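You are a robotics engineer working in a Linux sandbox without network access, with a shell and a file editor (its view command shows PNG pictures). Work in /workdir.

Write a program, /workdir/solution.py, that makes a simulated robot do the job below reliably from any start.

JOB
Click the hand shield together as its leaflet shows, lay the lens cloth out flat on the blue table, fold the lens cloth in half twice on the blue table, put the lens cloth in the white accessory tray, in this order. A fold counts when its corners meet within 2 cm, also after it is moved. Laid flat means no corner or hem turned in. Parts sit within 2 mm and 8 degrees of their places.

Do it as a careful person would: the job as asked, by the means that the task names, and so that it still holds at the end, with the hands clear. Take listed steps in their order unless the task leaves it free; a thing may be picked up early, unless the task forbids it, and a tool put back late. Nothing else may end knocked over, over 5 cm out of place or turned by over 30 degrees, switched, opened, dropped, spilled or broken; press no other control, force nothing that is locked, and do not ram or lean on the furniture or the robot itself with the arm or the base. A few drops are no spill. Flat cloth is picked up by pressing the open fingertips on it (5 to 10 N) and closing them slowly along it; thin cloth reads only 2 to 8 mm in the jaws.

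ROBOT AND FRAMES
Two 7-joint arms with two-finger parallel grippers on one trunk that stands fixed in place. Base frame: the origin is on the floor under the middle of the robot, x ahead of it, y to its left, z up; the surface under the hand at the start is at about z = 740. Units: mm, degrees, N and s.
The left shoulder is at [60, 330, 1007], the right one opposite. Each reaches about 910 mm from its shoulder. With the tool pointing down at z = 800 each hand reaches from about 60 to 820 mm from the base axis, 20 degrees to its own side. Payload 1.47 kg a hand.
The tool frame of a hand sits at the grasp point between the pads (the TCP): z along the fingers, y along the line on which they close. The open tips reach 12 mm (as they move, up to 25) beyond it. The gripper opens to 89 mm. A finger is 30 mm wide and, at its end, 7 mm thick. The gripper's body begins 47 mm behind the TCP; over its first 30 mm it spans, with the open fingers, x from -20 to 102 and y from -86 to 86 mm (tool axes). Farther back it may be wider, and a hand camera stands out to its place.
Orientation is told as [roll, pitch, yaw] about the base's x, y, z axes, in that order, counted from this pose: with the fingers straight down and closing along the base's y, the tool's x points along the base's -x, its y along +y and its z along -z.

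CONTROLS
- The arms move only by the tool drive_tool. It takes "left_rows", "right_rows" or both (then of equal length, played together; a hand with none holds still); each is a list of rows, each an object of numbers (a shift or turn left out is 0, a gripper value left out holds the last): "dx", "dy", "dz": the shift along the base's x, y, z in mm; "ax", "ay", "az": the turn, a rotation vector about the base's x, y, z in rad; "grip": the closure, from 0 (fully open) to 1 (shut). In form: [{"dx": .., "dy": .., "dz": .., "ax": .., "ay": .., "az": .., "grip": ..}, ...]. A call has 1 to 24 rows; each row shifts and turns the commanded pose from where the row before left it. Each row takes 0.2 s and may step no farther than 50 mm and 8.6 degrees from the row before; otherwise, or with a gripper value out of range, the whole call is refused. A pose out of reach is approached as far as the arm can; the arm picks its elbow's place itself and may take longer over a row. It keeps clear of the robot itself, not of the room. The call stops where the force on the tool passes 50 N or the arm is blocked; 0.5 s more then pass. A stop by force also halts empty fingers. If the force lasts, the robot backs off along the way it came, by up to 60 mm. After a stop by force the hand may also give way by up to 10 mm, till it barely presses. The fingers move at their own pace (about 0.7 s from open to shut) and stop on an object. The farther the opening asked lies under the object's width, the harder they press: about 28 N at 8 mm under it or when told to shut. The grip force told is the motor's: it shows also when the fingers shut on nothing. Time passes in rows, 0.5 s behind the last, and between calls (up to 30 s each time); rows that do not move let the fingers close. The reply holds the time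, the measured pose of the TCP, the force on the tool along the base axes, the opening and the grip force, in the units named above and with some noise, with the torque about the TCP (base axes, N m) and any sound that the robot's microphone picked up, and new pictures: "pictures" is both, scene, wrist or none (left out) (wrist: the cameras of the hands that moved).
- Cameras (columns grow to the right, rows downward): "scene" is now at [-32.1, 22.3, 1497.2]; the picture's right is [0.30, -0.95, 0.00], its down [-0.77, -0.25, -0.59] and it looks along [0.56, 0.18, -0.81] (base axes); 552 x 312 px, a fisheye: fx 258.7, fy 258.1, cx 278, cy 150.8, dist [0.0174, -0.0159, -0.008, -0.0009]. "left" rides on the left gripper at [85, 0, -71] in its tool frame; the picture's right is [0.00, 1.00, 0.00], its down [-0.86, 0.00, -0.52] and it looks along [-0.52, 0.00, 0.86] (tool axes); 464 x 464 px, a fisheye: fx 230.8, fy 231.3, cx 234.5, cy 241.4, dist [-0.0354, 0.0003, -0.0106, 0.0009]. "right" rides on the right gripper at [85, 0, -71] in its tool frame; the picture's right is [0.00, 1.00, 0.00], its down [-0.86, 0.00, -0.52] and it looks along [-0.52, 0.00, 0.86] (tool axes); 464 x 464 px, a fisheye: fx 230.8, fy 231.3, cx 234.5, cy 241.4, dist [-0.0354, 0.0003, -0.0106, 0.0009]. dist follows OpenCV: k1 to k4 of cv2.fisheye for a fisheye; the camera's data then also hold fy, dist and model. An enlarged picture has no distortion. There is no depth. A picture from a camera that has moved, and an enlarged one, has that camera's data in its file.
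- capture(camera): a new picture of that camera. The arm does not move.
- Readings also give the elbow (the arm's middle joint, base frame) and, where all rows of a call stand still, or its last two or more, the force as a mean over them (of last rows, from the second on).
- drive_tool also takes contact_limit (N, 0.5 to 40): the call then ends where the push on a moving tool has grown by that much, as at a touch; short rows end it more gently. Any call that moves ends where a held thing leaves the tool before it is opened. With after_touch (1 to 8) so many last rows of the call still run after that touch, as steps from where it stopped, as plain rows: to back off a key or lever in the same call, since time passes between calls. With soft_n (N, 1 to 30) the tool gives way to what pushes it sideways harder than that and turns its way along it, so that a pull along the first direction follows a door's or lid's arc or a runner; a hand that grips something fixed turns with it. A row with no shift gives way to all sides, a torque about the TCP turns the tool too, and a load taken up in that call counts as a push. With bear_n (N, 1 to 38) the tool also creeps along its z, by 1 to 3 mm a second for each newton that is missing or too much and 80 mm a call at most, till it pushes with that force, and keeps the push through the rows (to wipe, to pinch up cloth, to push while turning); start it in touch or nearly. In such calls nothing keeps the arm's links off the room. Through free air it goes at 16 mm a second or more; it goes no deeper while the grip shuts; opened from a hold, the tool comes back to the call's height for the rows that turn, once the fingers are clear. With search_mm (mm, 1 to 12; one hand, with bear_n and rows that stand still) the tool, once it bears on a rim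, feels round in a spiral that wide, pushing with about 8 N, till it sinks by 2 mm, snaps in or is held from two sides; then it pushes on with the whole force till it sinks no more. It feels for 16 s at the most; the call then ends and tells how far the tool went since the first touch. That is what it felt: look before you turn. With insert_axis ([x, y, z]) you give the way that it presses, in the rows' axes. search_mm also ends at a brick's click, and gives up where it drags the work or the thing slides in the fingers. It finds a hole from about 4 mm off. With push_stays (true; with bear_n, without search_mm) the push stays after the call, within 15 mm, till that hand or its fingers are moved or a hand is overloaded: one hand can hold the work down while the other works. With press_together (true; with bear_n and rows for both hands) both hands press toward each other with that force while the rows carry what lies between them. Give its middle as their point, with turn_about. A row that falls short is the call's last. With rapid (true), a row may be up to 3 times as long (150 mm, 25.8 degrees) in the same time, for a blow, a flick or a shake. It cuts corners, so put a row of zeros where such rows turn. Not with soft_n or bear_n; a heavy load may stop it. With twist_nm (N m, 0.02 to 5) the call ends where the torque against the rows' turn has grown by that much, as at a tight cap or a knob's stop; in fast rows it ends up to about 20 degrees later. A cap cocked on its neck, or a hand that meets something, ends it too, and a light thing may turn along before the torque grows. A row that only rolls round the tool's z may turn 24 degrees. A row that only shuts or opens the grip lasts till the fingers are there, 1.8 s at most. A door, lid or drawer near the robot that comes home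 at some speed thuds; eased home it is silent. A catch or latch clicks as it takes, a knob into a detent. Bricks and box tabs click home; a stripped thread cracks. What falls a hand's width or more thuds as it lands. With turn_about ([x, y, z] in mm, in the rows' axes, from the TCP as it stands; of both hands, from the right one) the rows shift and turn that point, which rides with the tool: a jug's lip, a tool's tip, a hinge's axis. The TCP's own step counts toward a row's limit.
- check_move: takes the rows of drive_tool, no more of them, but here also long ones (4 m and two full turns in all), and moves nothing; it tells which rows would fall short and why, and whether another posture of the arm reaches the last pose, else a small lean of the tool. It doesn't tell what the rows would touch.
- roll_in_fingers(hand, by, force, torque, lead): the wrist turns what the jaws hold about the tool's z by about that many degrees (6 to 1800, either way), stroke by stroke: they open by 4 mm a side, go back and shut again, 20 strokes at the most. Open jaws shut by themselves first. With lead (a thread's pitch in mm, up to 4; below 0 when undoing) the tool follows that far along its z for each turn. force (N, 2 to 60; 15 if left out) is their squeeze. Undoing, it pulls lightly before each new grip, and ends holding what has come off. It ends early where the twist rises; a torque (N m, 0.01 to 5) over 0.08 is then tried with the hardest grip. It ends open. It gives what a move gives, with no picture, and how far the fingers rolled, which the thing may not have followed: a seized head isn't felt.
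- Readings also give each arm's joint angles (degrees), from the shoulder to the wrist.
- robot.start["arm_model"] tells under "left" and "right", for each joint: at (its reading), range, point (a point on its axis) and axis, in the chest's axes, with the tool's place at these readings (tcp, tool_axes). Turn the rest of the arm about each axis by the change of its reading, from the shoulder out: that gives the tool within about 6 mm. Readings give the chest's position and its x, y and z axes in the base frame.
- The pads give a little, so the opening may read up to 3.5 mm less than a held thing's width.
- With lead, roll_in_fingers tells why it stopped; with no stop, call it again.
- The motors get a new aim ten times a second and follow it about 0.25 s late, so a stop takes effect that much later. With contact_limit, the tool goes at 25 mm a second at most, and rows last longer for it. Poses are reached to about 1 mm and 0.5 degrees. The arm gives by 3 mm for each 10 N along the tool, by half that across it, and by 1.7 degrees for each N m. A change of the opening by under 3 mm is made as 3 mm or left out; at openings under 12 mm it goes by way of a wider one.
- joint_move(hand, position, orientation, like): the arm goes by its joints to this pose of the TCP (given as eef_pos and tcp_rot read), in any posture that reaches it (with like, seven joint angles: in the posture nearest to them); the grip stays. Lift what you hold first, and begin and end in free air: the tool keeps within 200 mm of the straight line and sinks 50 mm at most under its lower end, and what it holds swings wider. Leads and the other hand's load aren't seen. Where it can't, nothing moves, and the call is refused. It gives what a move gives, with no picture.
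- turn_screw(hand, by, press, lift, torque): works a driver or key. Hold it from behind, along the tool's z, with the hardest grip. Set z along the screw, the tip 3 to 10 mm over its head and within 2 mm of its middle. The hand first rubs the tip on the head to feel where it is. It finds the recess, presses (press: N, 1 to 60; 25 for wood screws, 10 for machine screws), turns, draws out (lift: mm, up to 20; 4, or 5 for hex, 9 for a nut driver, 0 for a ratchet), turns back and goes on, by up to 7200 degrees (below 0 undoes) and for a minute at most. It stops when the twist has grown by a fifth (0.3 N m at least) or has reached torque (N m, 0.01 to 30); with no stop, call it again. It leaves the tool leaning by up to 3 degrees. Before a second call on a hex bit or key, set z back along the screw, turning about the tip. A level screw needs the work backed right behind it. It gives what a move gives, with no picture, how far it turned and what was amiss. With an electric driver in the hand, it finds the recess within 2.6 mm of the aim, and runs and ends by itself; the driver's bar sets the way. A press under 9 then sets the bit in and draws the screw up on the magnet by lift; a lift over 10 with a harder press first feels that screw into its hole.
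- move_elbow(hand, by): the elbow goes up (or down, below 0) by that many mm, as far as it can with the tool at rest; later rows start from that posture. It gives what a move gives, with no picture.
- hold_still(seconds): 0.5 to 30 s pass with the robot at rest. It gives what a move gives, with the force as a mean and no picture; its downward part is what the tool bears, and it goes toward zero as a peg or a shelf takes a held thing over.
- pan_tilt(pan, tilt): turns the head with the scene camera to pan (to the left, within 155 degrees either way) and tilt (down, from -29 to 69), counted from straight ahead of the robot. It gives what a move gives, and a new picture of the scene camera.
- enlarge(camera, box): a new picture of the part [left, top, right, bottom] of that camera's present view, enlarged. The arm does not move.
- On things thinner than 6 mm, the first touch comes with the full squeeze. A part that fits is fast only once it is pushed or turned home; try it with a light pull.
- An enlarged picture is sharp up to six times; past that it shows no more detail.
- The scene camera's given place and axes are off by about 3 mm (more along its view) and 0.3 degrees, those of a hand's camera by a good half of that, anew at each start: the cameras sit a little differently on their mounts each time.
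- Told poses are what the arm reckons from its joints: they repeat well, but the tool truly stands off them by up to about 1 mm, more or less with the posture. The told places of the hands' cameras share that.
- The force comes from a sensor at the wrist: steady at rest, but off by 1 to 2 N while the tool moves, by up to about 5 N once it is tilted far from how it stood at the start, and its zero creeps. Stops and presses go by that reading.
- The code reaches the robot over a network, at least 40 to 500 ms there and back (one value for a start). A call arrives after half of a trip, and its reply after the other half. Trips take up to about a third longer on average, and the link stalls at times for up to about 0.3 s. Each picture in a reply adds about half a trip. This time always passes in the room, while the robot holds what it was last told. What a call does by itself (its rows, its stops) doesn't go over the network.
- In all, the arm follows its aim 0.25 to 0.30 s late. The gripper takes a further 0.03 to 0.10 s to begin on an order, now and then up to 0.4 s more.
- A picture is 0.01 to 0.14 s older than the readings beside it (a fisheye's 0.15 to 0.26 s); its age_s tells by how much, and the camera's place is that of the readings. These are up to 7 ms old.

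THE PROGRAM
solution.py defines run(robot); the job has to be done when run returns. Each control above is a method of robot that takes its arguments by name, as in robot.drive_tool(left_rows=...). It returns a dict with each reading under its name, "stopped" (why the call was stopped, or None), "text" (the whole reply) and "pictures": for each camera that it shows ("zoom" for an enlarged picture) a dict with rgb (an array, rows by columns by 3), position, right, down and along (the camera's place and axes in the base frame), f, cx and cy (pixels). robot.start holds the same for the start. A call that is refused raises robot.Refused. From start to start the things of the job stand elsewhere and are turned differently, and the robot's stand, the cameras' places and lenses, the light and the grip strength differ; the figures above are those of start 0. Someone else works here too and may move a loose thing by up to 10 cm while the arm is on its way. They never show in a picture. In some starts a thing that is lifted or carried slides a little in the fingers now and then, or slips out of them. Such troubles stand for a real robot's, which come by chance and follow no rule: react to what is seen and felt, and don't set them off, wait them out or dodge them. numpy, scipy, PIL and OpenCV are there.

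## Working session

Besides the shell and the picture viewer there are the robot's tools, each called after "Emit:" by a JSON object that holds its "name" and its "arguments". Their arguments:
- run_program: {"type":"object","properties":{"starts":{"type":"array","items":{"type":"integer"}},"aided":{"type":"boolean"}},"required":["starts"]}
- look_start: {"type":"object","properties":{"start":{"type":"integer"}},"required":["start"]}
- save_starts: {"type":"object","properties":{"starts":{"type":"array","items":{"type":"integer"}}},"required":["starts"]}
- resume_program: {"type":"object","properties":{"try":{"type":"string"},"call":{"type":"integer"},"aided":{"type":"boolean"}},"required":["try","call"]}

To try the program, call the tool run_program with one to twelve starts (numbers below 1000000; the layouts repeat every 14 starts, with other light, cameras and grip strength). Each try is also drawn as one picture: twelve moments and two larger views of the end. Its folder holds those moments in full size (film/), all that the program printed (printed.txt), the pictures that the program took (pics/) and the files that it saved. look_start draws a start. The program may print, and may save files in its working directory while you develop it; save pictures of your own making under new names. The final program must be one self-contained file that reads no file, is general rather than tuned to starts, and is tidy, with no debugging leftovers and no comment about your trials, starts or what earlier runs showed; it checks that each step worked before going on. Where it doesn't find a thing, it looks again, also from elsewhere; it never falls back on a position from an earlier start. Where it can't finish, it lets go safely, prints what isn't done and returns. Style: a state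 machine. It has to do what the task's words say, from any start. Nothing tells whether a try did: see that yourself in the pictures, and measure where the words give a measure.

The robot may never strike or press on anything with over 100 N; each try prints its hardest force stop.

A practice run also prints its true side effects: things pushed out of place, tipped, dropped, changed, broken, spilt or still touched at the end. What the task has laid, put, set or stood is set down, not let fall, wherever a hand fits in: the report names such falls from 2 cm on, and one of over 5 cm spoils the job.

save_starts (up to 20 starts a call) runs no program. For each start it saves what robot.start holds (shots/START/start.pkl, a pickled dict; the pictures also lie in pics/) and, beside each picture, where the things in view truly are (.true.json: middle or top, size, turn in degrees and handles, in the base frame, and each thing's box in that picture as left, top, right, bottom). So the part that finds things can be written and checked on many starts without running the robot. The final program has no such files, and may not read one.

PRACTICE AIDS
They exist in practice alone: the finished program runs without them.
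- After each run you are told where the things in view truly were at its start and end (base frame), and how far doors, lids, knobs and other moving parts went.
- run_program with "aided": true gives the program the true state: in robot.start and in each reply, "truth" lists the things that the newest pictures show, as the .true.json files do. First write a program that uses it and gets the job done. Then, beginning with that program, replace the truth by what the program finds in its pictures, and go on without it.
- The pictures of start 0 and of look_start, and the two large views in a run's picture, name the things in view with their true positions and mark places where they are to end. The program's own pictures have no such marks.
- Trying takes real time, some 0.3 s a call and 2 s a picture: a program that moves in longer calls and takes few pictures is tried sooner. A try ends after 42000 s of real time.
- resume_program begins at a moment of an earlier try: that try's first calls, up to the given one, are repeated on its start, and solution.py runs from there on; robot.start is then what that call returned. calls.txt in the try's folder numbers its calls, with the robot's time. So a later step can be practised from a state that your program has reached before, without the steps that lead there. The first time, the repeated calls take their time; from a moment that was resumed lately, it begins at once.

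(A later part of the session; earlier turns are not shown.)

```bash
cd /workdir/dev; cat e9.py; echo ------; cat f2.py; echo ------; cat e16.py; echo -----; cat ids.py
```

```text
def flatten(C):
    rig, L, R = C.rig, C.L, C.R
    C.park_right(); shape = C.survey('heap'); kites = 0; dragged = False
    for attempt in range(9):
        if rig.last['t'] > OPT['until']: return None
        try:
            hem = C.near_hem(shape)
            if hem and hem[2]:
                C.lay_back(shape, *hem[:2]); C.slide_on(C.survey('hung'))
                shape = C.survey('flat'); dragged = False
                if C.flat(shape): return shape
                continue
            if hem and not dragged and 190 < length(hem[1] - hem[0]) < 285:
                way = unit(hem[1] - hem[0]); dragged = True
                C.drag(hem[1] + 30 * shape.inward(hem[1]), way * min(C.o[1] + 385 - hem[1][1], 2 * (292 - length(hem[1] - hem[0])) + 25))
                shape = C.survey('dragged'); continue
            dragged = False; kites += 1
            C.kite(shape, (180, -90)[kites % 2]); C.spread(False)
            let_go(rig, [L], 45); C.second_corner(C.survey('spread1')); C.spread(True)
        except Trouble as e:
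            log('TROUBLE', e)
        let_go(rig, [L, R], 45); C.park_right(); shape = C.survey('spread2')

def run(robot):
    rig = Rig(robot); k = which(robot); L, R = rig.left, rig.right
    OPT.update(along=k % 2, slide=k // 2 % 2, dlean=(12, -12)[k // 4 % 2], carry=k % 3, open1=44, open2=44, inset=(5, 8)[k // 3 % 2], lean2=18, until=330)
    log(OPT)
    rig.capture('scene'); T = rig.seen
    B = truth(T, 'short kitting board')['centre']; x0, y0 = B[0] - 200, B[1] + 192.5
    t = truth(T, 'white accessory tray') or truth(robot.start, 'white accessory tray'); home = np.array((t.get('top') or t['centre'])[:2]); slant = wrap(t['yaw'], 90)
    C = Cloth(rig, x0, y0); C.park_right()
    move_tray(rig, home, slant, [home[0], y0 + 512], 0)
    shape = flatten(C)
    if not shape: return
    C.fold_one(shape.corners()); C.park_right()
    C.fold_two(C.measure(C.survey('fold1'), 'fold1?')[0]); C.park_right()
    c = C.measure(C.survey('fold2'), 'fold2?')[0]
    t = truth(rig.seen, 'white accessory tray')
    move_tray(rig, np.array((t.get('top') or t['centre'])[:2]), wrap(t['yaw'], 90), home, slant)
    C.carry(c, home, slant)
    look_down(rig, L, home, 260, 130, 'tray')
------
def reach_of(opening): return np.interp(opening, [0, 28, 51, 63, 75, 88], [24.7, 25.2, 22.9, 20.6, 17.6, 12.6])

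def pinch(rig, stances, opening, force=7, lift=12):
    gap = TIP - reach_of(opening)
    follow(rig, {a: [shifted(backed(s, -gap), dz=28), shifted(backed(s, -gap), dz=4)] for a, s in stances.items()}, opening=opening)
    rig.drive({a: [{}, {}, {}] for a in stances}, bear_n=force, insert_axis=[0, 0, -1])
    rig.drive({a: [{'grip': 1.0}, {}] for a in stances})
    rig.drive({a: [{'dz': lift / 2}] * 2 for a in stances})
    for a, s in stances.items():
        a.sync(); log('GRIP', a.name, np.round(s), opening, '->', a.opening, a.reading('grasp_force'), np.round(tip_of(a) - s[:3], 1))

def sweep(rig, paths, speed=200.0, opening=None, **options):
    plan = {a: [] for a in paths}
    for k in range(len(next(iter(paths.values())))):
        legs = {a: (tip_of(a), a.aim_axes, p[k][0] - tip_of(a), rotvec(p[k][1] @ a.aim_axes.T)) for a, p in paths.items()}
        n = max(max(math.ceil(length(d) / (0.2 * speed)), math.ceil(length(w) / 0.145), 1) for _, _, d, w in legs.values())
        for s in np.arange(1, n + 1) / n:
            for a, (p, r, d, w) in legs.items():
                r = Rotation.from_rotvec(s * w).as_matrix() @ r
                plan[a] += a.rows(p + s * d - TIP * r[:, 2], r, opening, count=1)
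    return rig.drive(plan, **options)

def sideways(yaw, pitch=0.0):
    """Fingers level toward a bearing, closing up and down, the camera on the robot's side."""
    z = at(heading(yaw), 0); x = at(heading(yaw + 90 * np.sign(yaw)), 0)
    r = np.column_stack([x, np.cross(z, x), z])
    return turn(at(heading(yaw + 90), 0), pitch) @ r

def fold_one(self, c):
    rig, L, R = self.rig, self.L, self.R
    a, b = (c[0] + c[3]) / 2, (c[1] + c[2]) / 2
    w = unit(b - a); yaw = bearing(w) + 180
    st = {R: footing(R, a + 8 * w, yaw, 15), L: footing(L, b - 8 * w, yaw, -12)}
    self.follow({h: [shifted(s, dz=110)] for h, s in st.items()}); pinch(rig, st, 42, 8)
    sr, sl = stance_of(R, 270), stance_of(L, 270)
    d = length(sl[:2] - sr[:2]) - 1
    def both(u, v, way, z, lean, right, up=0):
        return stance(self.p(u, v, z + up), way + 180, right, 90), stance(at(self.p(u, v) + d * heading(way), TABLE + z), way + 180, lean, 90)
    way = bearing(w); first = sr[:2] - self.o; V = OPT['start']
    self.both([(shifted(sr, dz=150), shifted(sl, dz=150))] + [both(*(first + s * ([0, V] - first)), way + s * (5 - way), 165, 10 * s, 25 + 27 * s) for s in (.2, .4, .6, .8, 1)], 150)
    self.holding(); peek(rig, 'hang1', self.p(150, 200))
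    self.both([both(0, V, 5, 135, 10, 52), both(-3, V - 55, 5, 108, 10, 42), both(-6, V - 140, 5, 30, 10, 26), both(-7, V - 185, 5, 13, 10, 16, 2)], 100)
    let_go(rig, (L, R))

def fold_two(self, c):
    rig, L, R = self.rig, self.L, self.R
    w = unit(c[2] + c[3] - c[0] - c[1]); across = np.array([-w[1], w[0]]); x0 = self.o[0]
    grips, tips = {}, {}
    for h, corner, yaw, inward in ((L, c[1], -OPT['yawL'], -1), (R, c[0], OPT['yawR'], 1)):
        grips[h] = sideways(yaw)
        u = -5 - 15 * abs(heading(yaw)[1])
        tips[h] = np.array([x0 + u, corner[1] + inward * OPT['depth'], TABLE + 1])
    pitched = {L: sideways(-OPT['yawL'], OPT['pitchL']), R: sideways(OPT['yawR'], OPT['pitchR'])}
    log('tips', {h.name: np.round(t - at(self.o, TABLE)) for h, t in tips.items()})
    back = lambda h, by: tips[h] - by * grips[h][:, 2]
    sweep(rig, {h: [(back(h, 90) + 170 * UP, sideways(y, 40))] for h, y in ((L, -OPT['yawL']), (R, OPT['yawR']))}, opening=64)
    sweep(rig, {h: [(back(h, 90) + 60 * UP, pitched[h]), (back(h, 60), pitched[h])] for h in (L, R)})
    keep('side', (rig.capture('left'), rig.capture('right'))); ct(rig.seen, 'side')
    r = sweep(rig, {h: [(back(h, 0), pitched[h])] for h in (L, R)}, contact_limit=6)
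    rig.drive({h: [{'grip': 1.0}, {}] for h in (L, R)}); log('GRIP', L.opening, R.opening)
    keep('held', (rig.capture('left'), rig.capture('right'))); ct(rig.seen, 'held')
    half = CLOTH / 2
    def pose(h, s, z, angle):
        far = c[2] if h is L else c[3]
        inset = (tips[h][:2] - far) @ w + CLOTH
        return at(tips[h][:2] + (s(inset)) * w, TABLE + z), turn(UP, OPT['swing'] * (h is R) * -angle / 120) @ turn(at(across, 0), angle) @ grips[h]
    def at_part(f, z, angle, short=0): return {h: pose(h, lambda i: f * (CLOTH - 2 * i) - short, z + (OPT['up'] * f if h is R else 0), angle) for h in (L, R)}
    way = [at_part(.04, 35, 25), at_part(.25, 80, 65), at_part(.5, 105, 90), at_part(.75, 70, 105)]
    sweep(rig, {h: [p[h] for p in way] for h in (L, R)}, 120); peek(rig, 'over', self.p(150, 100))
    way = [at_part(1, 24, OPT['angle'], 14)]
    sweep(rig, {h: [p[h] for p in way] for h in (L, R)}, 80); peek(rig, 'down', self.p(150, 100))
    keep('down', (rig.capture('left'), rig.capture('right')))
    rig.drive({h: h.rows(opening=18) + [{}] + h.rows(h.aim - 45 * h.aim_axes[:, 2] + at(12 * w, 0), speed=80) + h.rows(h.aim + 90 * UP) for h in (L, R)})
    sweep(rig, {R: [(self.p(10, -150, 170), tool(270, 40, 90))], L: [(self.p(170, 220, 220), tool(120, 15, -90))]})

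OPT.update(start=222, yawL=50, yawR=65, pitchL=8, pitchR=18, depth=22, swing=18, up=14, angle=115)
------

def reach_of(opening): return np.interp(opening, [0, 28, 51, 63, 75, 88], [24.7, 25.2, 22.9, 20.6, 17.6, 12.6])

def pinch(rig, stances, opening, force=7, lift=12):
    gap = TIP - reach_of(opening)
    follow(rig, {a: [shifted(backed(s, -gap), dz=28), shifted(backed(s, -gap), dz=4)] for a, s in stances.items()}, opening=opening)
    try: rig.drive({a: [{}, {}, {}] for a in stances}, bear_n=force, insert_axis=[0, 0, -1])
    except rig.robot.Refused as e:
        log('REFUSED', e)
        for a in stances: a.move(a.aim - 10 * UP, speed=15, contact_limit=2)
        rig.drive({a: [{'dz': -1.2}] for a in stances})
    rig.drive({a: [{'grip': 1.0}, {}] for a in stances})
    rig.drive({a: [{'dz': lift / 2}] * 2 for a in stances})
    for a, s in stances.items():
        a.sync(); log('GRIP', a.name, np.round(s), opening, '->', a.opening, a.reading('grasp_force'), np.round(tip_of(a) - s[:3], 1))

def fold_one(self, c):
    rig, L, R = self.rig, self.L, self.R
    back = unit(c[0] - c[3])
    a, b = (c[0] + c[3]) / 2 + OPT['bias'][0] * back, (c[1] + c[2]) / 2 + OPT['bias'][1] * back
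    w = unit(b - a); yaw = bearing(w) + 180
    st = {R: footing(R, a + 12 * w, yaw, 15), L: footing(L, b - 8 * w, yaw, -12)}
    self.follow({h: [shifted(s, dz=110)] for h, s in st.items()}); pinch(rig, st, 42, 8)
    sr, sl = stance_of(R, 270), stance_of(L, 270)
    d = length(sl[:2] - sr[:2]) + 2
    def both(u, v, way, z, lean, right, up=0):
        return stance(self.p(u, v, z + up), way + 180, right, 90), stance(at(self.p(u, v) + d * heading(way), TABLE + z), way + 180, lean, 90)
    way = bearing(w); first = sr[:2] - self.o
    self.both([(shifted(sr, dz=150), shifted(sl, dz=150))] + [both(*(first + s * ([10, 197] - first)), way + s * (10 - way), 165, 10 * s, 25 + 17 * s) for s in (.2, .4, .6, .8, 1)], 150)
    self.holding(); peek(rig, 'hang1', self.p(150, 200))
    self.both([both(10, 197, 10, 132, 10, 42), both(18, 137, 8, 106, 10, 36), both(27, 58, 5, 28, 10, 22), both(29, 24, 4, 13, 10, 16, 5)], 100)
    let_go(rig, (L, R))

def hem_at(self, p, w, sign, tag):
    side = np.array([w[1], -w[0]])
    o = see(self.rig, self.L, p, 30, tag).outline - p; o = o[(np.abs(o @ side) < 20) & (sign * o @ w > -20)]
    log('hem', np.round(np.percentile(o @ w, [5, 50, 95]), 1))
    return p + w * np.median(o @ w)

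def fold_two(self, c):
    rig, L, R = self.rig, self.L, self.R
    a, b = (c[0] + c[3]) / 2, (c[1] + c[2]) / 2
    w = unit(b - a); yaw = bearing(w) + 180; side = np.array([w[1], -w[0]]); opening = OPT['open2']
    self.follow({L: [shifted(footing(L, a + 15 * w, yaw, -12), dz=110)]}, opening=opening); a = hem_at(self, a, w, -1, 'O')
    self.follow({L: [shifted(footing(L, b - 5 * w, yaw, -OPT['lean2']), dz=50)]}); b = hem_at(self, b, w, 1, 'E')
    k = np.array(ct(rig.seen)['own_corners'])[:, :2]; p = (k[0] + k[3] - k[1] - k[2]) @ w / 2
    drag = max(0, 7 - p); log('protrudes', p, 'drag', drag)
    a = a + w * max(8 + drag / 2, self.o[1] + 20 + drag - a[1])
    sr = footing(R, a, yaw, 33); log('O', a - self.o, sr)
    self.follow({R: [shifted(sr, dz=110), shifted(sr, dz=4)]}, opening=opening)
    if drag > 1:
        R.drive([{}, {}, {}], bear_n=3, insert_axis=[0, 0, -1])
        R.drive(R.rows(R.aim - at(drag * w, 0), speed=20), bear_n=3, insert_axis=[0, 0, -1])
        b = hem_at(self, b, w, 1, 'E2')
    sl = footing(L, b - OPT['inset'] * w, yaw, -OPT['lean2'])
    self.follow({L: [shifted(sl, dz=4)]}); see(rig, L, b, 40, 'E3')
    rig.drive({h: [{}, {}, {}] for h in (L, R)}, bear_n=8, insert_axis=[0, 0, -1])
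    rig.drive({h: [{'grip': 1.0}, {}] for h in (L, R)})
    rig.drive({h: [{'dz': 6.0}] * 2 for h in (L, R)}); L.sync(); R.sync(); log('GRIP', L.opening, R.opening)
    keep('lift', (rig.enlarge('left', [150, 190, 320, 360]), rig.capture('right'))); ct(rig.seen, 'E lifted')
    sr, sl = stance_of(R, 270), stance_of(L, 270)
    d, rise, lean = length(sl[:2] - sr[:2]) + 1, sr[2] - sl[2], length(sr[4:])
    def both(p, way, z):
        return stance(at(p, TABLE + z + rise), way + 180, lean, way), stance(at(p + d * heading(way), TABLE + z), way + 180, -OPT['lean2'], way)
    way, end = 78, self.p(174, 48); along = heading(way - 90)
    self.both([both(sr[:2], bearing(w), 140), both(end - 70 * along, 85, 165), both(end - 160 * along, way, 160)], 130)
    self.holding(); peek(rig, 'hang2', self.p(20, 150)); rig.capture('left'); rig.capture('right')
    self.both([both(end - 160 * along, way, 130), both(end - 115 * along, way, 104), both(end - 32 * along, way, 26), both(end, way, 13)], 100); peek(rig, 'laid2', self.p(100, 130))
    let_go(rig, (L, R))

def carry(self, c, goal, slant):
    rig, L = self.rig, self.L
    w = unit(c[1] - c[3]); contact, lean, opening, hang, half = c[3] + 34 * w, 12, 40, 188, 102 - 20
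    way = heading(slant + 135); yaw = bearing(way)
    self.take({L: footing(L, contact, bearing(w), lean)}, opening)
    floor = TABLE + 4; s = stance_of(L, 120); start = goal + (hang + 12 - half) * way
    self.follow({L: [stance(at(contact + 60 * w, TABLE + hang + 50), s[3], 25, s[3] - 180), stance(at(start, TABLE + hang + 55), yaw, 25, yaw - 180)]}, speed=130)
    peek(rig, 'carried', goal, 220)
    self.follow({L: [stance(at(start, floor + hang), yaw, 25, yaw - 180), stance(at(goal - half * way, floor + 16), yaw, lean, yaw - 180)]}, speed=100)
    unpinch(rig, {L: shifted(footing(L, goal - (half - 14) * way, yaw, lean), dz=5)}, opening + 6)
    L.move(L.aim + 60 * UP)

def run(robot):
    rig = Rig(robot)
    L, R = rig.left, rig.right
    OPT.update(open2=46, inset=4, lean2=14, bias=(3, 7))
    C = Cloth(rig, 320, 322.5); home, slant = np.array([500.0, 763.0]), 4.0
    fold_one(C, report(C.survey('flat'), 'flat')); C.park_right()
    c = report(C.survey('fold1'), 'fold1')
    fold_two(C, c); C.park_right()
    c = report(C.survey('fold2'), 'fold2'); see(rig, L, c[1], 40, 'open2')
    t = truth(rig.seen, 'white accessory tray') or truth(rig.robot.capture(camera='scene'), 'white accessory tray')
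    move_tray(rig, np.array((t.get('top') or t['centre'])[:2]), wrap(t['yaw'], 90), home, slant)
    carry(C, c, home, slant)
    look_down(rig, L, home, 260, 130, 'tray')
-----
IDS = {3: [485, 424, 1006, 463, -4, 1035], 8: [405, 224, 1066, 421, -191, 1020], 5: [458, 249, 996, 444, -131, 1008], 9: [419, 384, 1023, 551, -31, 1024], 2: [377, 267, 1094, 389, -47, 1059], 11: [476, 242, 1005, 416, -203, 1090], 13: [432, 167, 1004, 444, -130, 999], 6: [372, 275, 1098, 463, -15, 1004], 14: [497, 376, 1041, 458, -67, 1011], 1410: [441, 421, 1098, 462, -25, 1013], 24: [481, 375, 1027, 389, -43, 1090], 1400: [398, 356, 1056, 391, -28, 1066], 7: [434, 163, 1040, 435, -158, 1062], 0: [427, 428, 1079, 460, -44, 1004], 10: [371, 276, 1082, 390, -40, 1069], 15: [402, 230, 1090, 437, -151, 1044], 12: [401, 231, 1045, 428, -176, 1039], 4: [495, 200, 990, 421, -192, 1069], 38: [492, 431, 1015, 457, -74, 1042], 1: [542, 326, 1006, 439, -146, 1026], 28: [500, 416, 997, 463, -8, 1020]}
def which(robot):
    v = np.r_[robot.start['left_eef_pos'], robot.start['right_eef_pos']]
    k = min(IDS, key=lambda k: length(v - IDS[k]))
    return k if length(v - IDS[k]) < 3 else -1
```

```bash
cd /workdir/runs; ls -d 01[2-9]* 02[0-4]* | tr '\n' ' '; echo; for r in 012* 016* 019*; do echo "== $r"; ls $r/pics | grep png | tr '\n' ' '; echo; grep -i "cloth\|GRIP\|fold\|hem" $r/log.txt | cut -c1-200 | head -40; done
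```

```text
012_start1 013_start0 013_start1 013_start10 013_start11 013_start2 013_start3 013_start4 013_start5 013_start6 013_start7 013_start8 013_start9 014_start2 015_start2 016_start2 017_start2 018_start2 019_start2 020_start2 021_start2 022_start2 023_start2 024_start16 024_start17 024_start18 024_start19 024_start21 024_start23 024_start25 024_start27 
== 012_start1
111_zoom.png 114_left.png 115_zoom.png 124_scene.png 125_zoom.png 127_zoom.png 132_zoom.png 134_zoom.png 140_zoom.png 145_zoom.png 151_zoom.png 159_zoom.png 161_zoom.png 166_zoom.png 174_zoom.png 182_zoom.png 
   cloth flat [[685, 487, 741], [669, 194, 742], [383, 219, 741], [395, 506, 749]] 749.0 0.97
GRIP right [528. 234. 743. 267.   1.  15.] 42 -> 2.1 27.6
GRIP left [539. 477. 743. 267.  -1. -12.] 42 -> 2.1 27.7
   cloth hang1 [[661, 364, 776], [370, 351, 776], [370, 379, 782], [660, 371, 774]] 920.0 0.11
   cloth laid1 [[664, 362, 741], [365, 366, 741], [372, 361, 742], [664, 370, 742]] 769.0 0.48
   cloth fold1 [[664, 361, 741], [366, 366, 741], [373, 362, 742], [664, 369, 743]] 754.0 0.51
   cloth E [[664, 361, 741], [366, 366, 741], [373, 362, 742], [664, 369, 743]] 754.0 0.51
GRIP left [518. 350. 744. 270.  -0. -18.] 42 -> 3.2 28.2
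   cloth E [[659, 362, 742], [383, 370, 741], [388, 364, 742], [659, 365, 744]] 756.0 0.48
GRIP left [518. 350. 744. 270.  -0. -18.] 42 -> 4.4 5.2
GRIP right [517. 247. 747. 270.   0.  33.] 42 -> 3.2 2.5
   cloth hang2 [[559, 360, 761], [559, 354, 761], [546, 355, 777], [566, 360, 769]] 913.0 0.08
   cloth laid2 [[556, 350, 743], [553, 346, 741], [528, 355, 741], [553, 351, 744]] 769.0 0.23
   cloth fold2 [[555, 350, 744], [553, 346, 741], [528, 355, 741], [547, 353, 745]] 760.0 0.26
GRIP left [429. 245. 742. 220.   6.   5.] 36 -> 1.5 27.8
   cloth carried [[682, 511, 800], [638, 494, 776], [617, 487, 781], [682, 514, 812]] 962.0 0.12
   cloth carried [[651, 452, 745], [648, 452, 742], [624, 454, 741], [633, 464, 742]] 774.0 0.22
== 016_start2
136_left.png 143_left.png 151_scene.png 152_zoom.png 154_zoom.png 156_zoom.png 158_zoom.png 164_left.png 166_zoom.png 168_zoom.png 171_zoom.png 177_zoom.png 181_right.png 182_zoom.png 189_left.png 190_right.png 192_zoom.png 194_zoom.png 200_left.png 202_zoom.png 214_zoom.png 223_left.png 
   cloth flat [[611, 656, 746], [320, 635, 741], [341, 341, 741], [633, 360, 741]] 747.0 1.0
GRIP right [484. 376. 750. 274.  -3.  45.] 42 -> 2.5 4.6
GRIP left [465. 622. 743. 274.   1. -12.] 42 -> 2.5 6.9
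   cloth hang1 [[598, 562, 781], [590, 568, 782], [308, 495, 782], [316, 486, 772]] 915.0 0.15
   cloth hang1b [[598, 561, 781], [590, 567, 782], [309, 494, 783], [317, 485, 772]] 915.0 0.15
   cloth mid1 [[591, 552, 741], [585, 559, 742], [300, 487, 741], [314, 473, 741]] 865.0 0.22
   cloth laid1 [[611, 471, 741], [606, 480, 741], [310, 456, 741], [314, 459, 741]] 780.0 0.47
   cloth fold1 [[611, 471, 741], [605, 479, 742], [311, 457, 741], [314, 459, 741]] 756.0 0.5
fold1 area 0.540 [[318, 307], [306, 463], [603, 486], [616, 331]] size 298 156 corner gaps [5, 4, 6, 14] side gaps [5, 2, 1, 3]
   cloth open [[611, 471, 741], [605, 479, 742], [311, 457, 741], [314, 459, 741]] 756.0 0.5
   cloth open [[611, 471, 741], [605, 479, 742], [311, 457, 741], [314, 459, 741]] 756.0 0.5
   cloth E [[611, 471, 741], [605, 479, 742], [311, 457, 741], [314, 459, 741]] 756.0 0.5
E hem [-2.8 -2.3 -1.9]
GRIP left [456. 451. 744. 274.   1. -18.] 42 -> 2.0 28.3
   cloth E lifted [[592, 487, 741], [580, 494, 742], [328, 475, 741], [331, 476, 741]] 772.0 0.46
   cloth O [[594, 486, 741], [578, 519, 742], [324, 501, 741], [329, 476, 741]] 773.0 0.5
O hem 33.465919904108546 [-8.9 -6.7 20.6]
GRIP right [463. 371. 748. 274.  -3.  36.] 42 -> 3.1 3.4
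   cloth E 60 [[578, 474, 741], [556, 513, 741], [347, 501, 741], [344, 467, 741]] 815.0 0.41
   cloth hang2 [[511, 432, 741], [518, 509, 770], [513, 509, 768], [498, 416, 741]] 915.0 0.1
   cloth laid2 [[508, 425, 741], [480, 494, 744], [454, 517, 748], [495, 421, 741]] 772.0 0.29
   cloth fold2 [[509, 425, 741], [465, 502, 747], [453, 518, 745], [496, 422, 741]] 767.0 0.31
fold2 area 0.340 [[334, 319], [315, 502], [476, 519], [495, 335]] size 162 185 corner gaps [26, 5, 21, 10] side gaps [16, 7, 1, 14]
   cloth open2 [[509, 425, 741], [465, 502, 747], [453, 518, 745], [496, 422, 741]] 767.0 0.31
GRIP left [346. 335. 743. 235.  -7. -10.] 40 -> 1.7 27.9
   cloth carried [[404, 867, 810], [348, 887, 801], [365, 865, 757], [427, 848, 772]] 984.0 0.13
   cloth tray [[467, 829, 749], [430, 862, 750], [396, 862, 745], [480, 834, 749]] 784.0 0.26
== 019_start2
136_left.png 139_left.png 147_scene.png 148_zoom.png 155_left.png 158_zoom.png 161_zoom.png 168_zoom.png 169_right.png 172_zoom.png 173_left.png 174_right.png 176_zoom.png 182_left.png 184_zoom.png 196_zoom.png 207_left.png 
   cloth flat [[611, 656, 746], [320, 635, 741], [341, 341, 741], [633, 360, 741]] 747.0 1.0
GRIP right [484. 375. 750. 274.  -3.  44.] 42 -> 2.0 5.6 [-0.6  0.4  6.7]
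GRIP left [464. 623. 743. 274.   1. -12.] 42 -> 2.5 3.6 [ 0.1 -0.9  7.4]
   cloth hang1 [[602, 561, 778], [595, 570, 777], [312, 493, 785], [319, 485, 774]] 915.0 0.13
   cloth fold1 [[615, 482, 741], [611, 494, 741], [317, 463, 741], [319, 459, 741]] 757.0 0.5
fold1 area 0.526 [[331, 318], [313, 467], [606, 502], [624, 353]] size 295 151 corner gaps [1, 5, 6, 4] side gaps [2, 1, 1, 2]
   cloth E [[615, 482, 741], [611, 494, 741], [317, 463, 741], [319, 459, 741]] 757.0 0.5
hem [-3.  -2.5 -2. ]
   cloth E [[615, 482, 741], [611, 494, 741], [317, 463, 741], [319, 459, 741]] 757.0 0.5
hem [-3.4 -2.9 -2.4]
GRIP right [474. 364. 750. 277.  -5.  45.] 54 -> 2.8 7.8 [-0.   2.4  6.7]
GRIP left [463. 461. 744. 277.   2. -18.] 54 -> 3.1 6.5 [ 0.1 -1.   5.3]
   cloth E lifted [[602, 479, 741], [588, 496, 741], [348, 463, 741], [346, 460, 741]] 768.0 0.43
   cloth hang2 [[317, 424, 741], [325, 444, 757], [313, 459, 771], [323, 448, 768]] 908.0 0.08
   cloth laid2 [[341, 428, 747], [371, 457, 748], [363, 470, 749], [370, 453, 741]] 773.0 0.24
   cloth fold2 [[341, 428, 745], [370, 457, 748], [363, 470, 748], [370, 453, 740]] 769.0 0.27
fold2 area 0.282 [[370, 310], [343, 467], [495, 492], [521, 335]] size 154 159 corner gaps [8, 15, 6, 10] side gaps [7, 9, 4, 3]
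   cloth open2 [[341, 428, 745], [370, 457, 748], [363, 470, 748], [370, 453, 740]] 769.0 0.27
GRIP left [505. 348. 743. 323.  10.  -7.] 40 -> 7.3 22.8 [-0.2  1.3 12.9]
   cloth carried [[408, 394, 792], [454, 414, 791], [404, 412, 792], [413, 396, 799]] 988.0 0.14
   cloth tray [[445, 352, 743], [498, 388, 741], [456, 386, 745], [454, 355, 741]] 818.0 0.16
```

```bash
cd /workdir/dev; cat mont.py; cd ../runs; python3 ../dev/mont.py /workdir/pics/m.png 4 480 0 012_start1/pics/{127,132,140,145,151,159,161,166}_zoom.png 012_start1/pics/{174,182}_zoom.png 019_start2/pics/{168,172}_zoom.png
```

```text
import sys
from PIL import Image, ImageDraw
def mont(files, out, cols=4, size=None, rot=0, label=True):
    ims=[Image.open(f).convert('RGB').rotate(rot) for f in files]
    if size: ims=[im.resize((size, int(size*im.height/im.width)), Image.LANCZOS) for im in ims]
    w=max(i.width for i in ims); h=max(i.height for i in ims)
    W=Image.new('RGB',(w*min(cols,len(ims)),h*((len(ims)+cols-1)//cols)))
    for i,im in enumerate(ims):
        if label: ImageDraw.Draw(im).text((3,3),'/'.join(files[i].replace('/pics','').split('/')[-2:]),fill=(255,0,255))
        W.paste(im,((i%cols)*w,(i//cols)*h))
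    W.save(out)
if __name__=='__main__':
    out,cols,size,rot=sys.argv[1:5]
    mont(sys.argv[5:],out,int(cols),int(size),int(rot))
```

View /workdir/pics/m.png

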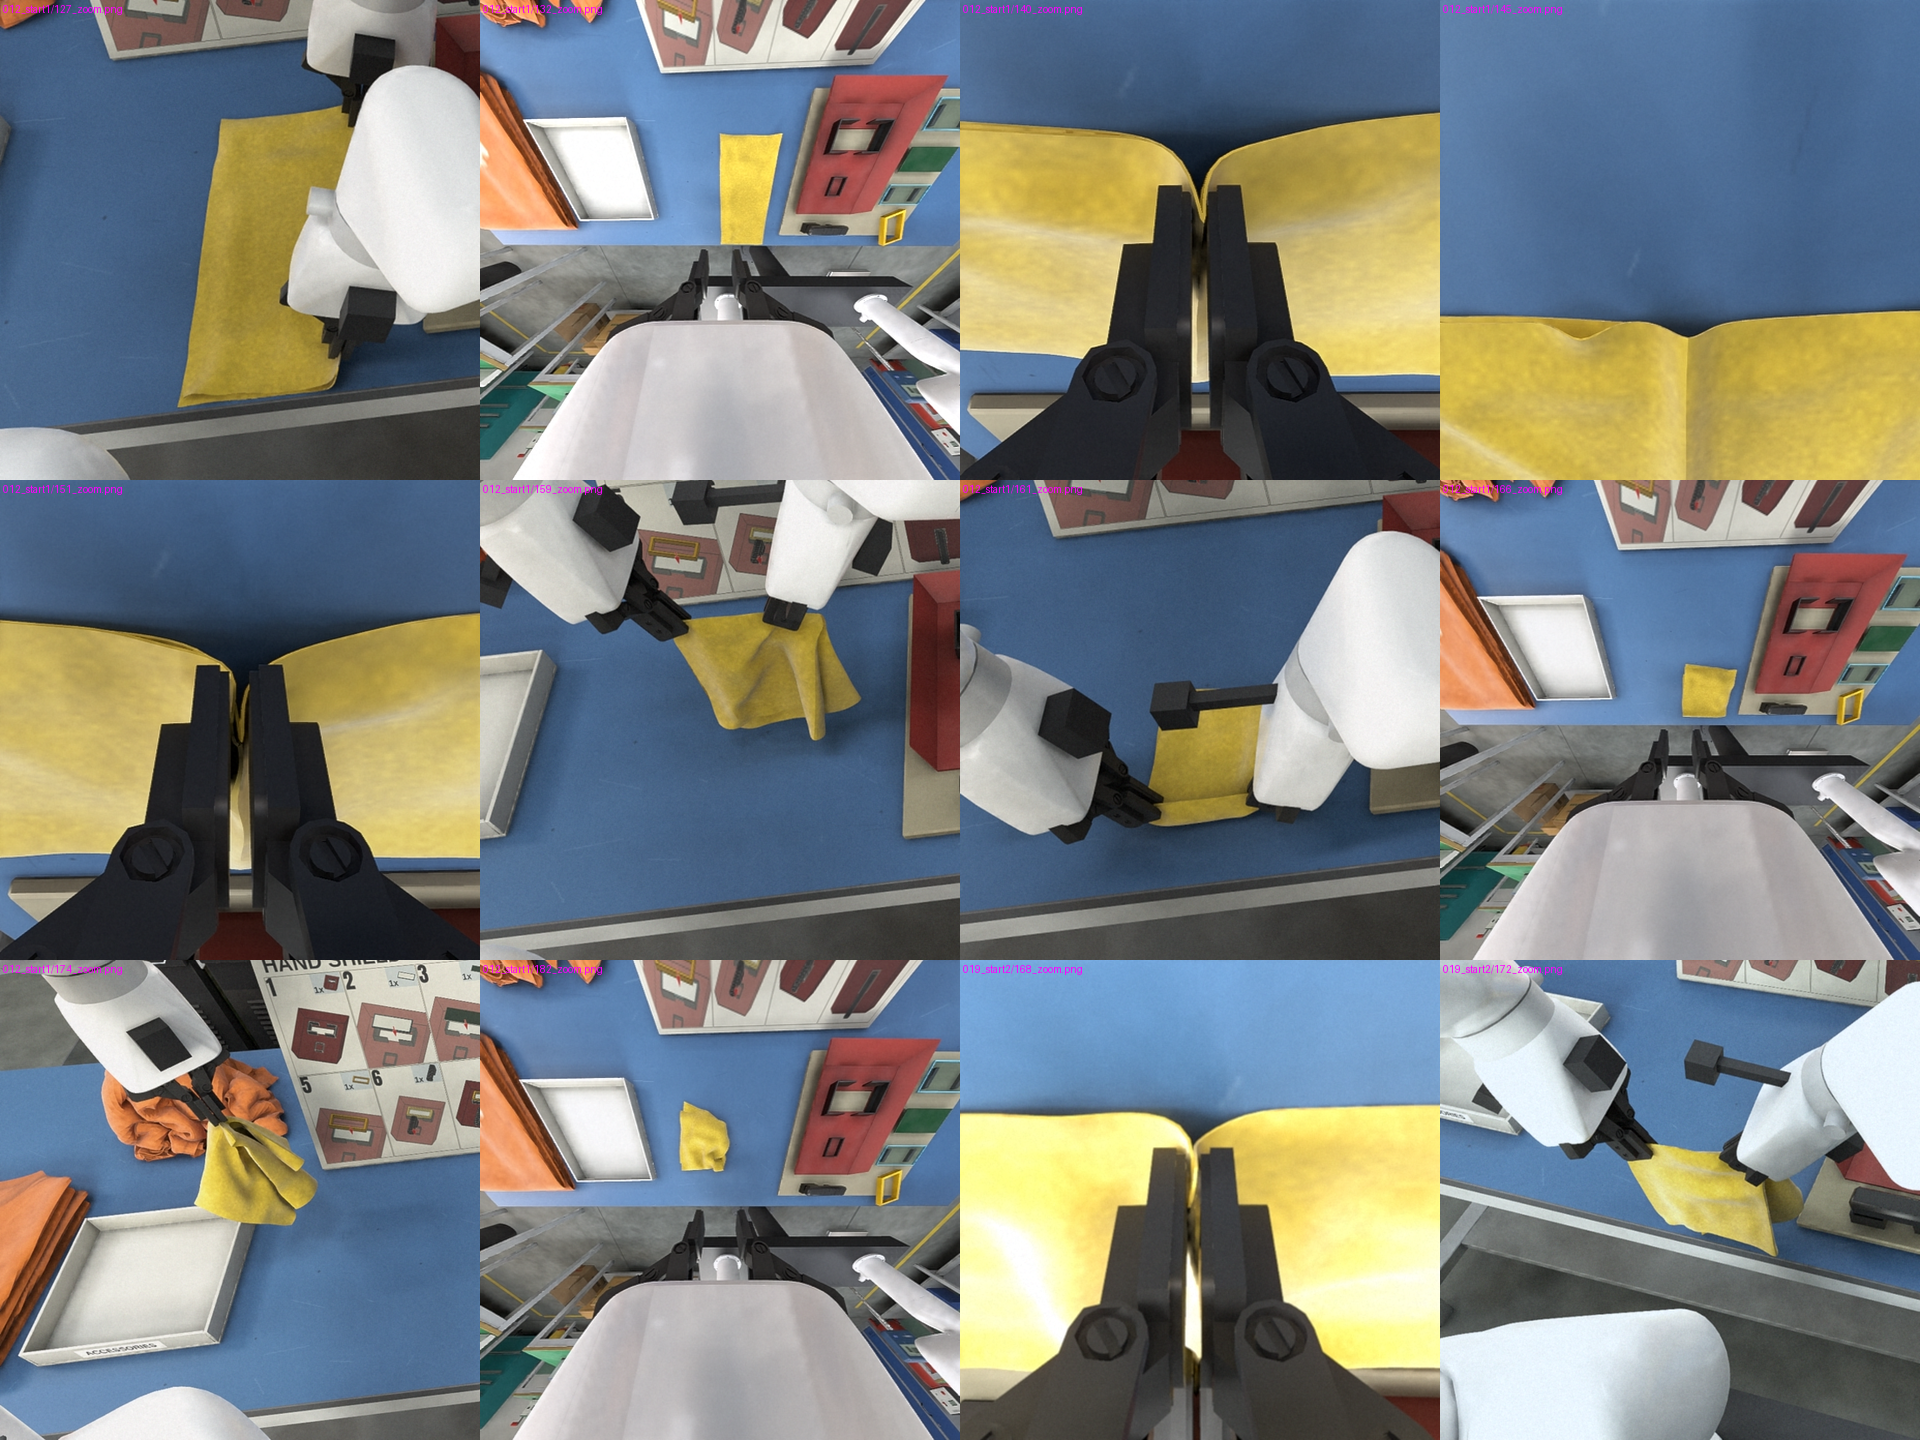

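```bash
cd /workdir/dev; grep -n -A3 "^def tool\|^DOWN" core_old.py; cat e18.py | head -70; cat ../runs/012_start1/pics/140_zoom.json; echo; cat fake.py | head -70
```

```text
8:DOWN = np.diag([-1.0, 1.0, -1.0])
9-UP = np.array([0.0, 0.0, 1.0])
10-CAMERA_IN_TOOL = np.array([85.0, 0.0, -71.0])
11-STILL = [{}, {}]
--
54:def tool(yaw, lean=0.0, toward=0.0):
55-    """Fingers down, turned by yaw, then leant so that they point toward a bearing."""
56-    return turn(at(heading(toward - 90), 0), lean) @ turn(UP, yaw) @ DOWN
57-
def run(robot):
    rig = Rig(robot); L, R = rig.left, rig.right
    C = Cloth(rig, 320, 322.5)
    fold_one(C, report(C.survey('flat'), 'flat')); C.park_right()
    c = report(look_down(rig, L, C.p(110, 110), 300, 180, 'fold1'), 'fold1')
    fold_two(C, c); C.park_right()
    c = report(look_down(rig, L, C.p(180, 110), 230, 130, 'fold2'), 'fold2')
{"position": [519.1, 460.2, 821.8], "right": [1.0, -0.0017, -0.0046], "down": [0.0024, -0.6552, 0.7554], "along": [-0.0043, -0.7555, -0.6552], "f": 532.8, "cx": 230.2, "cy": 133.9, "age_s": 0.225}
import sys, pickle; sys.path.insert(0,'/workdir'); sys.path.insert(0,'/workdir/dev')
import numpy as np, solution as S, clear
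from core import *
S.log = lambda *a: None; S.peek = lambda *a, **k: None; S.Rig.note = S._note
class Fake:
    """Kinematic stand-in: reports reach, joint margins and clearance between the arms."""
    class Refused(Exception): pass
    def __init__(self, k, grip=4.2):
        self.start = pickle.load(open(f'/workdir/shots/{k}/start.pkl', 'rb')); self.s = dict(self.start); self.grip = grip
        self.m = {h: Kinematics(self.start['arm_model'][h], np.array(self.start['chest position']), self.start['chest axes']) for h in ('left', 'right')}
        self.J = {h: np.radians(self.start[h + '_joint angles']) for h in self.m}; self.pose = {h: self.m[h].forward(self.J[h])[:2] for h in self.m}; self.t = 0; self.quiet = False
    def reply(self):
        for h in self.m:
            self.s[h + '_eef_pos'] = list(self.pose[h][0]); self.s[h + '_tcp_rot'] = angles_of(self.pose[h][1]); self.s[h + '_joint angles'] = list(np.degrees(self.J[h]))
        return dict(self.s, stopped=None, text='')
    def joint_move(self, hand, position, orientation, like=None):
        R = Rotation.from_euler('xyz', orientation, degrees=True).as_matrix() @ DOWN
        self.pose[hand] = np.array(position), R; self.J[hand] = self.m[hand].posture(*self.pose[hand]); self.t += 3
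        print('  joint_move', hand, np.round(position)); return self.reply()
    def drive_tool(self, left_rows=None, right_rows=None, **o):
        rows = {h: r for h, r in (('left', left_rows), ('right', right_rows)) if r}; worst = {h: 999 for h in rows}; g = (999,); low = {h: 999 for h in rows}
        for i in range(len(next(iter(rows.values())))):
            self.t += .2
            for h, r in rows.items():
                r = r[i]; d = np.array([r.get(k, 0) for k in ('dx', 'dy', 'dz', 'ax', 'ay', 'az')], float)
                assert length(d[:3]) <= 50 and length(d[3:]) <= .1501, d
                P, R = self.pose[h]; self.pose[h] = P + d[:3], Rotation.from_rotvec(d[3:]).as_matrix() @ R
                if 'grip' in r: self.s[h + '_grip_width'] = max(self.grip, 88.8 * (1 - r['grip']))
                seed = self.J[h].copy(); seed[2] *= .7; j = self.m[h].solve(*self.pose[h], seed)
                if j is None: worst[h] = -999
                else: self.J[h] = j; worst[h] = min(worst[h], self.m[h].margin(j))
            g = min(g, clear.gap(self.m['left'], self.J['left'], self.m['right'], self.J['right']) + (str(np.round(self.pose['right'][0] - self.o).astype(int)),))
        if 'bear_n' in o:
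            for h in rows:
                P, R = self.pose[h]; self.pose[h] = P - UP * (P[2] + 25 * R[2, 2] - 13 * abs(R[2, 0]) - 740), R
        self.t += .7
        if not self.quiet and 'bear_n' not in o: print('  t%.0f' % self.t, ' '.join('%s %s lean %d margin %d J%s' % (h[0], np.round(self.pose[h][0] + 25 * self.pose[h][1][:, 2] - self.o).astype(int), np.degrees(np.arccos(min(1, -self.pose[h][1][2, 2]))), worst[h], np.degrees(self.J[h])[[2, 4, 5, 6]].astype(int)) for h in rows), 'gap', g)
        return self.reply()
ZONES = {0: (320, 322.5), 1: (370, 172.5), 7: (370, 122.5)}
def make(k):
    f = Fake(k); f.o = np.r_[ZONES[k], 740]; rig = S.Rig(f); rig.note(f.reply()); rig.left.sync(); rig.right.sync()
    return f, rig, S.Cloth(rig, *ZONES[k])
```

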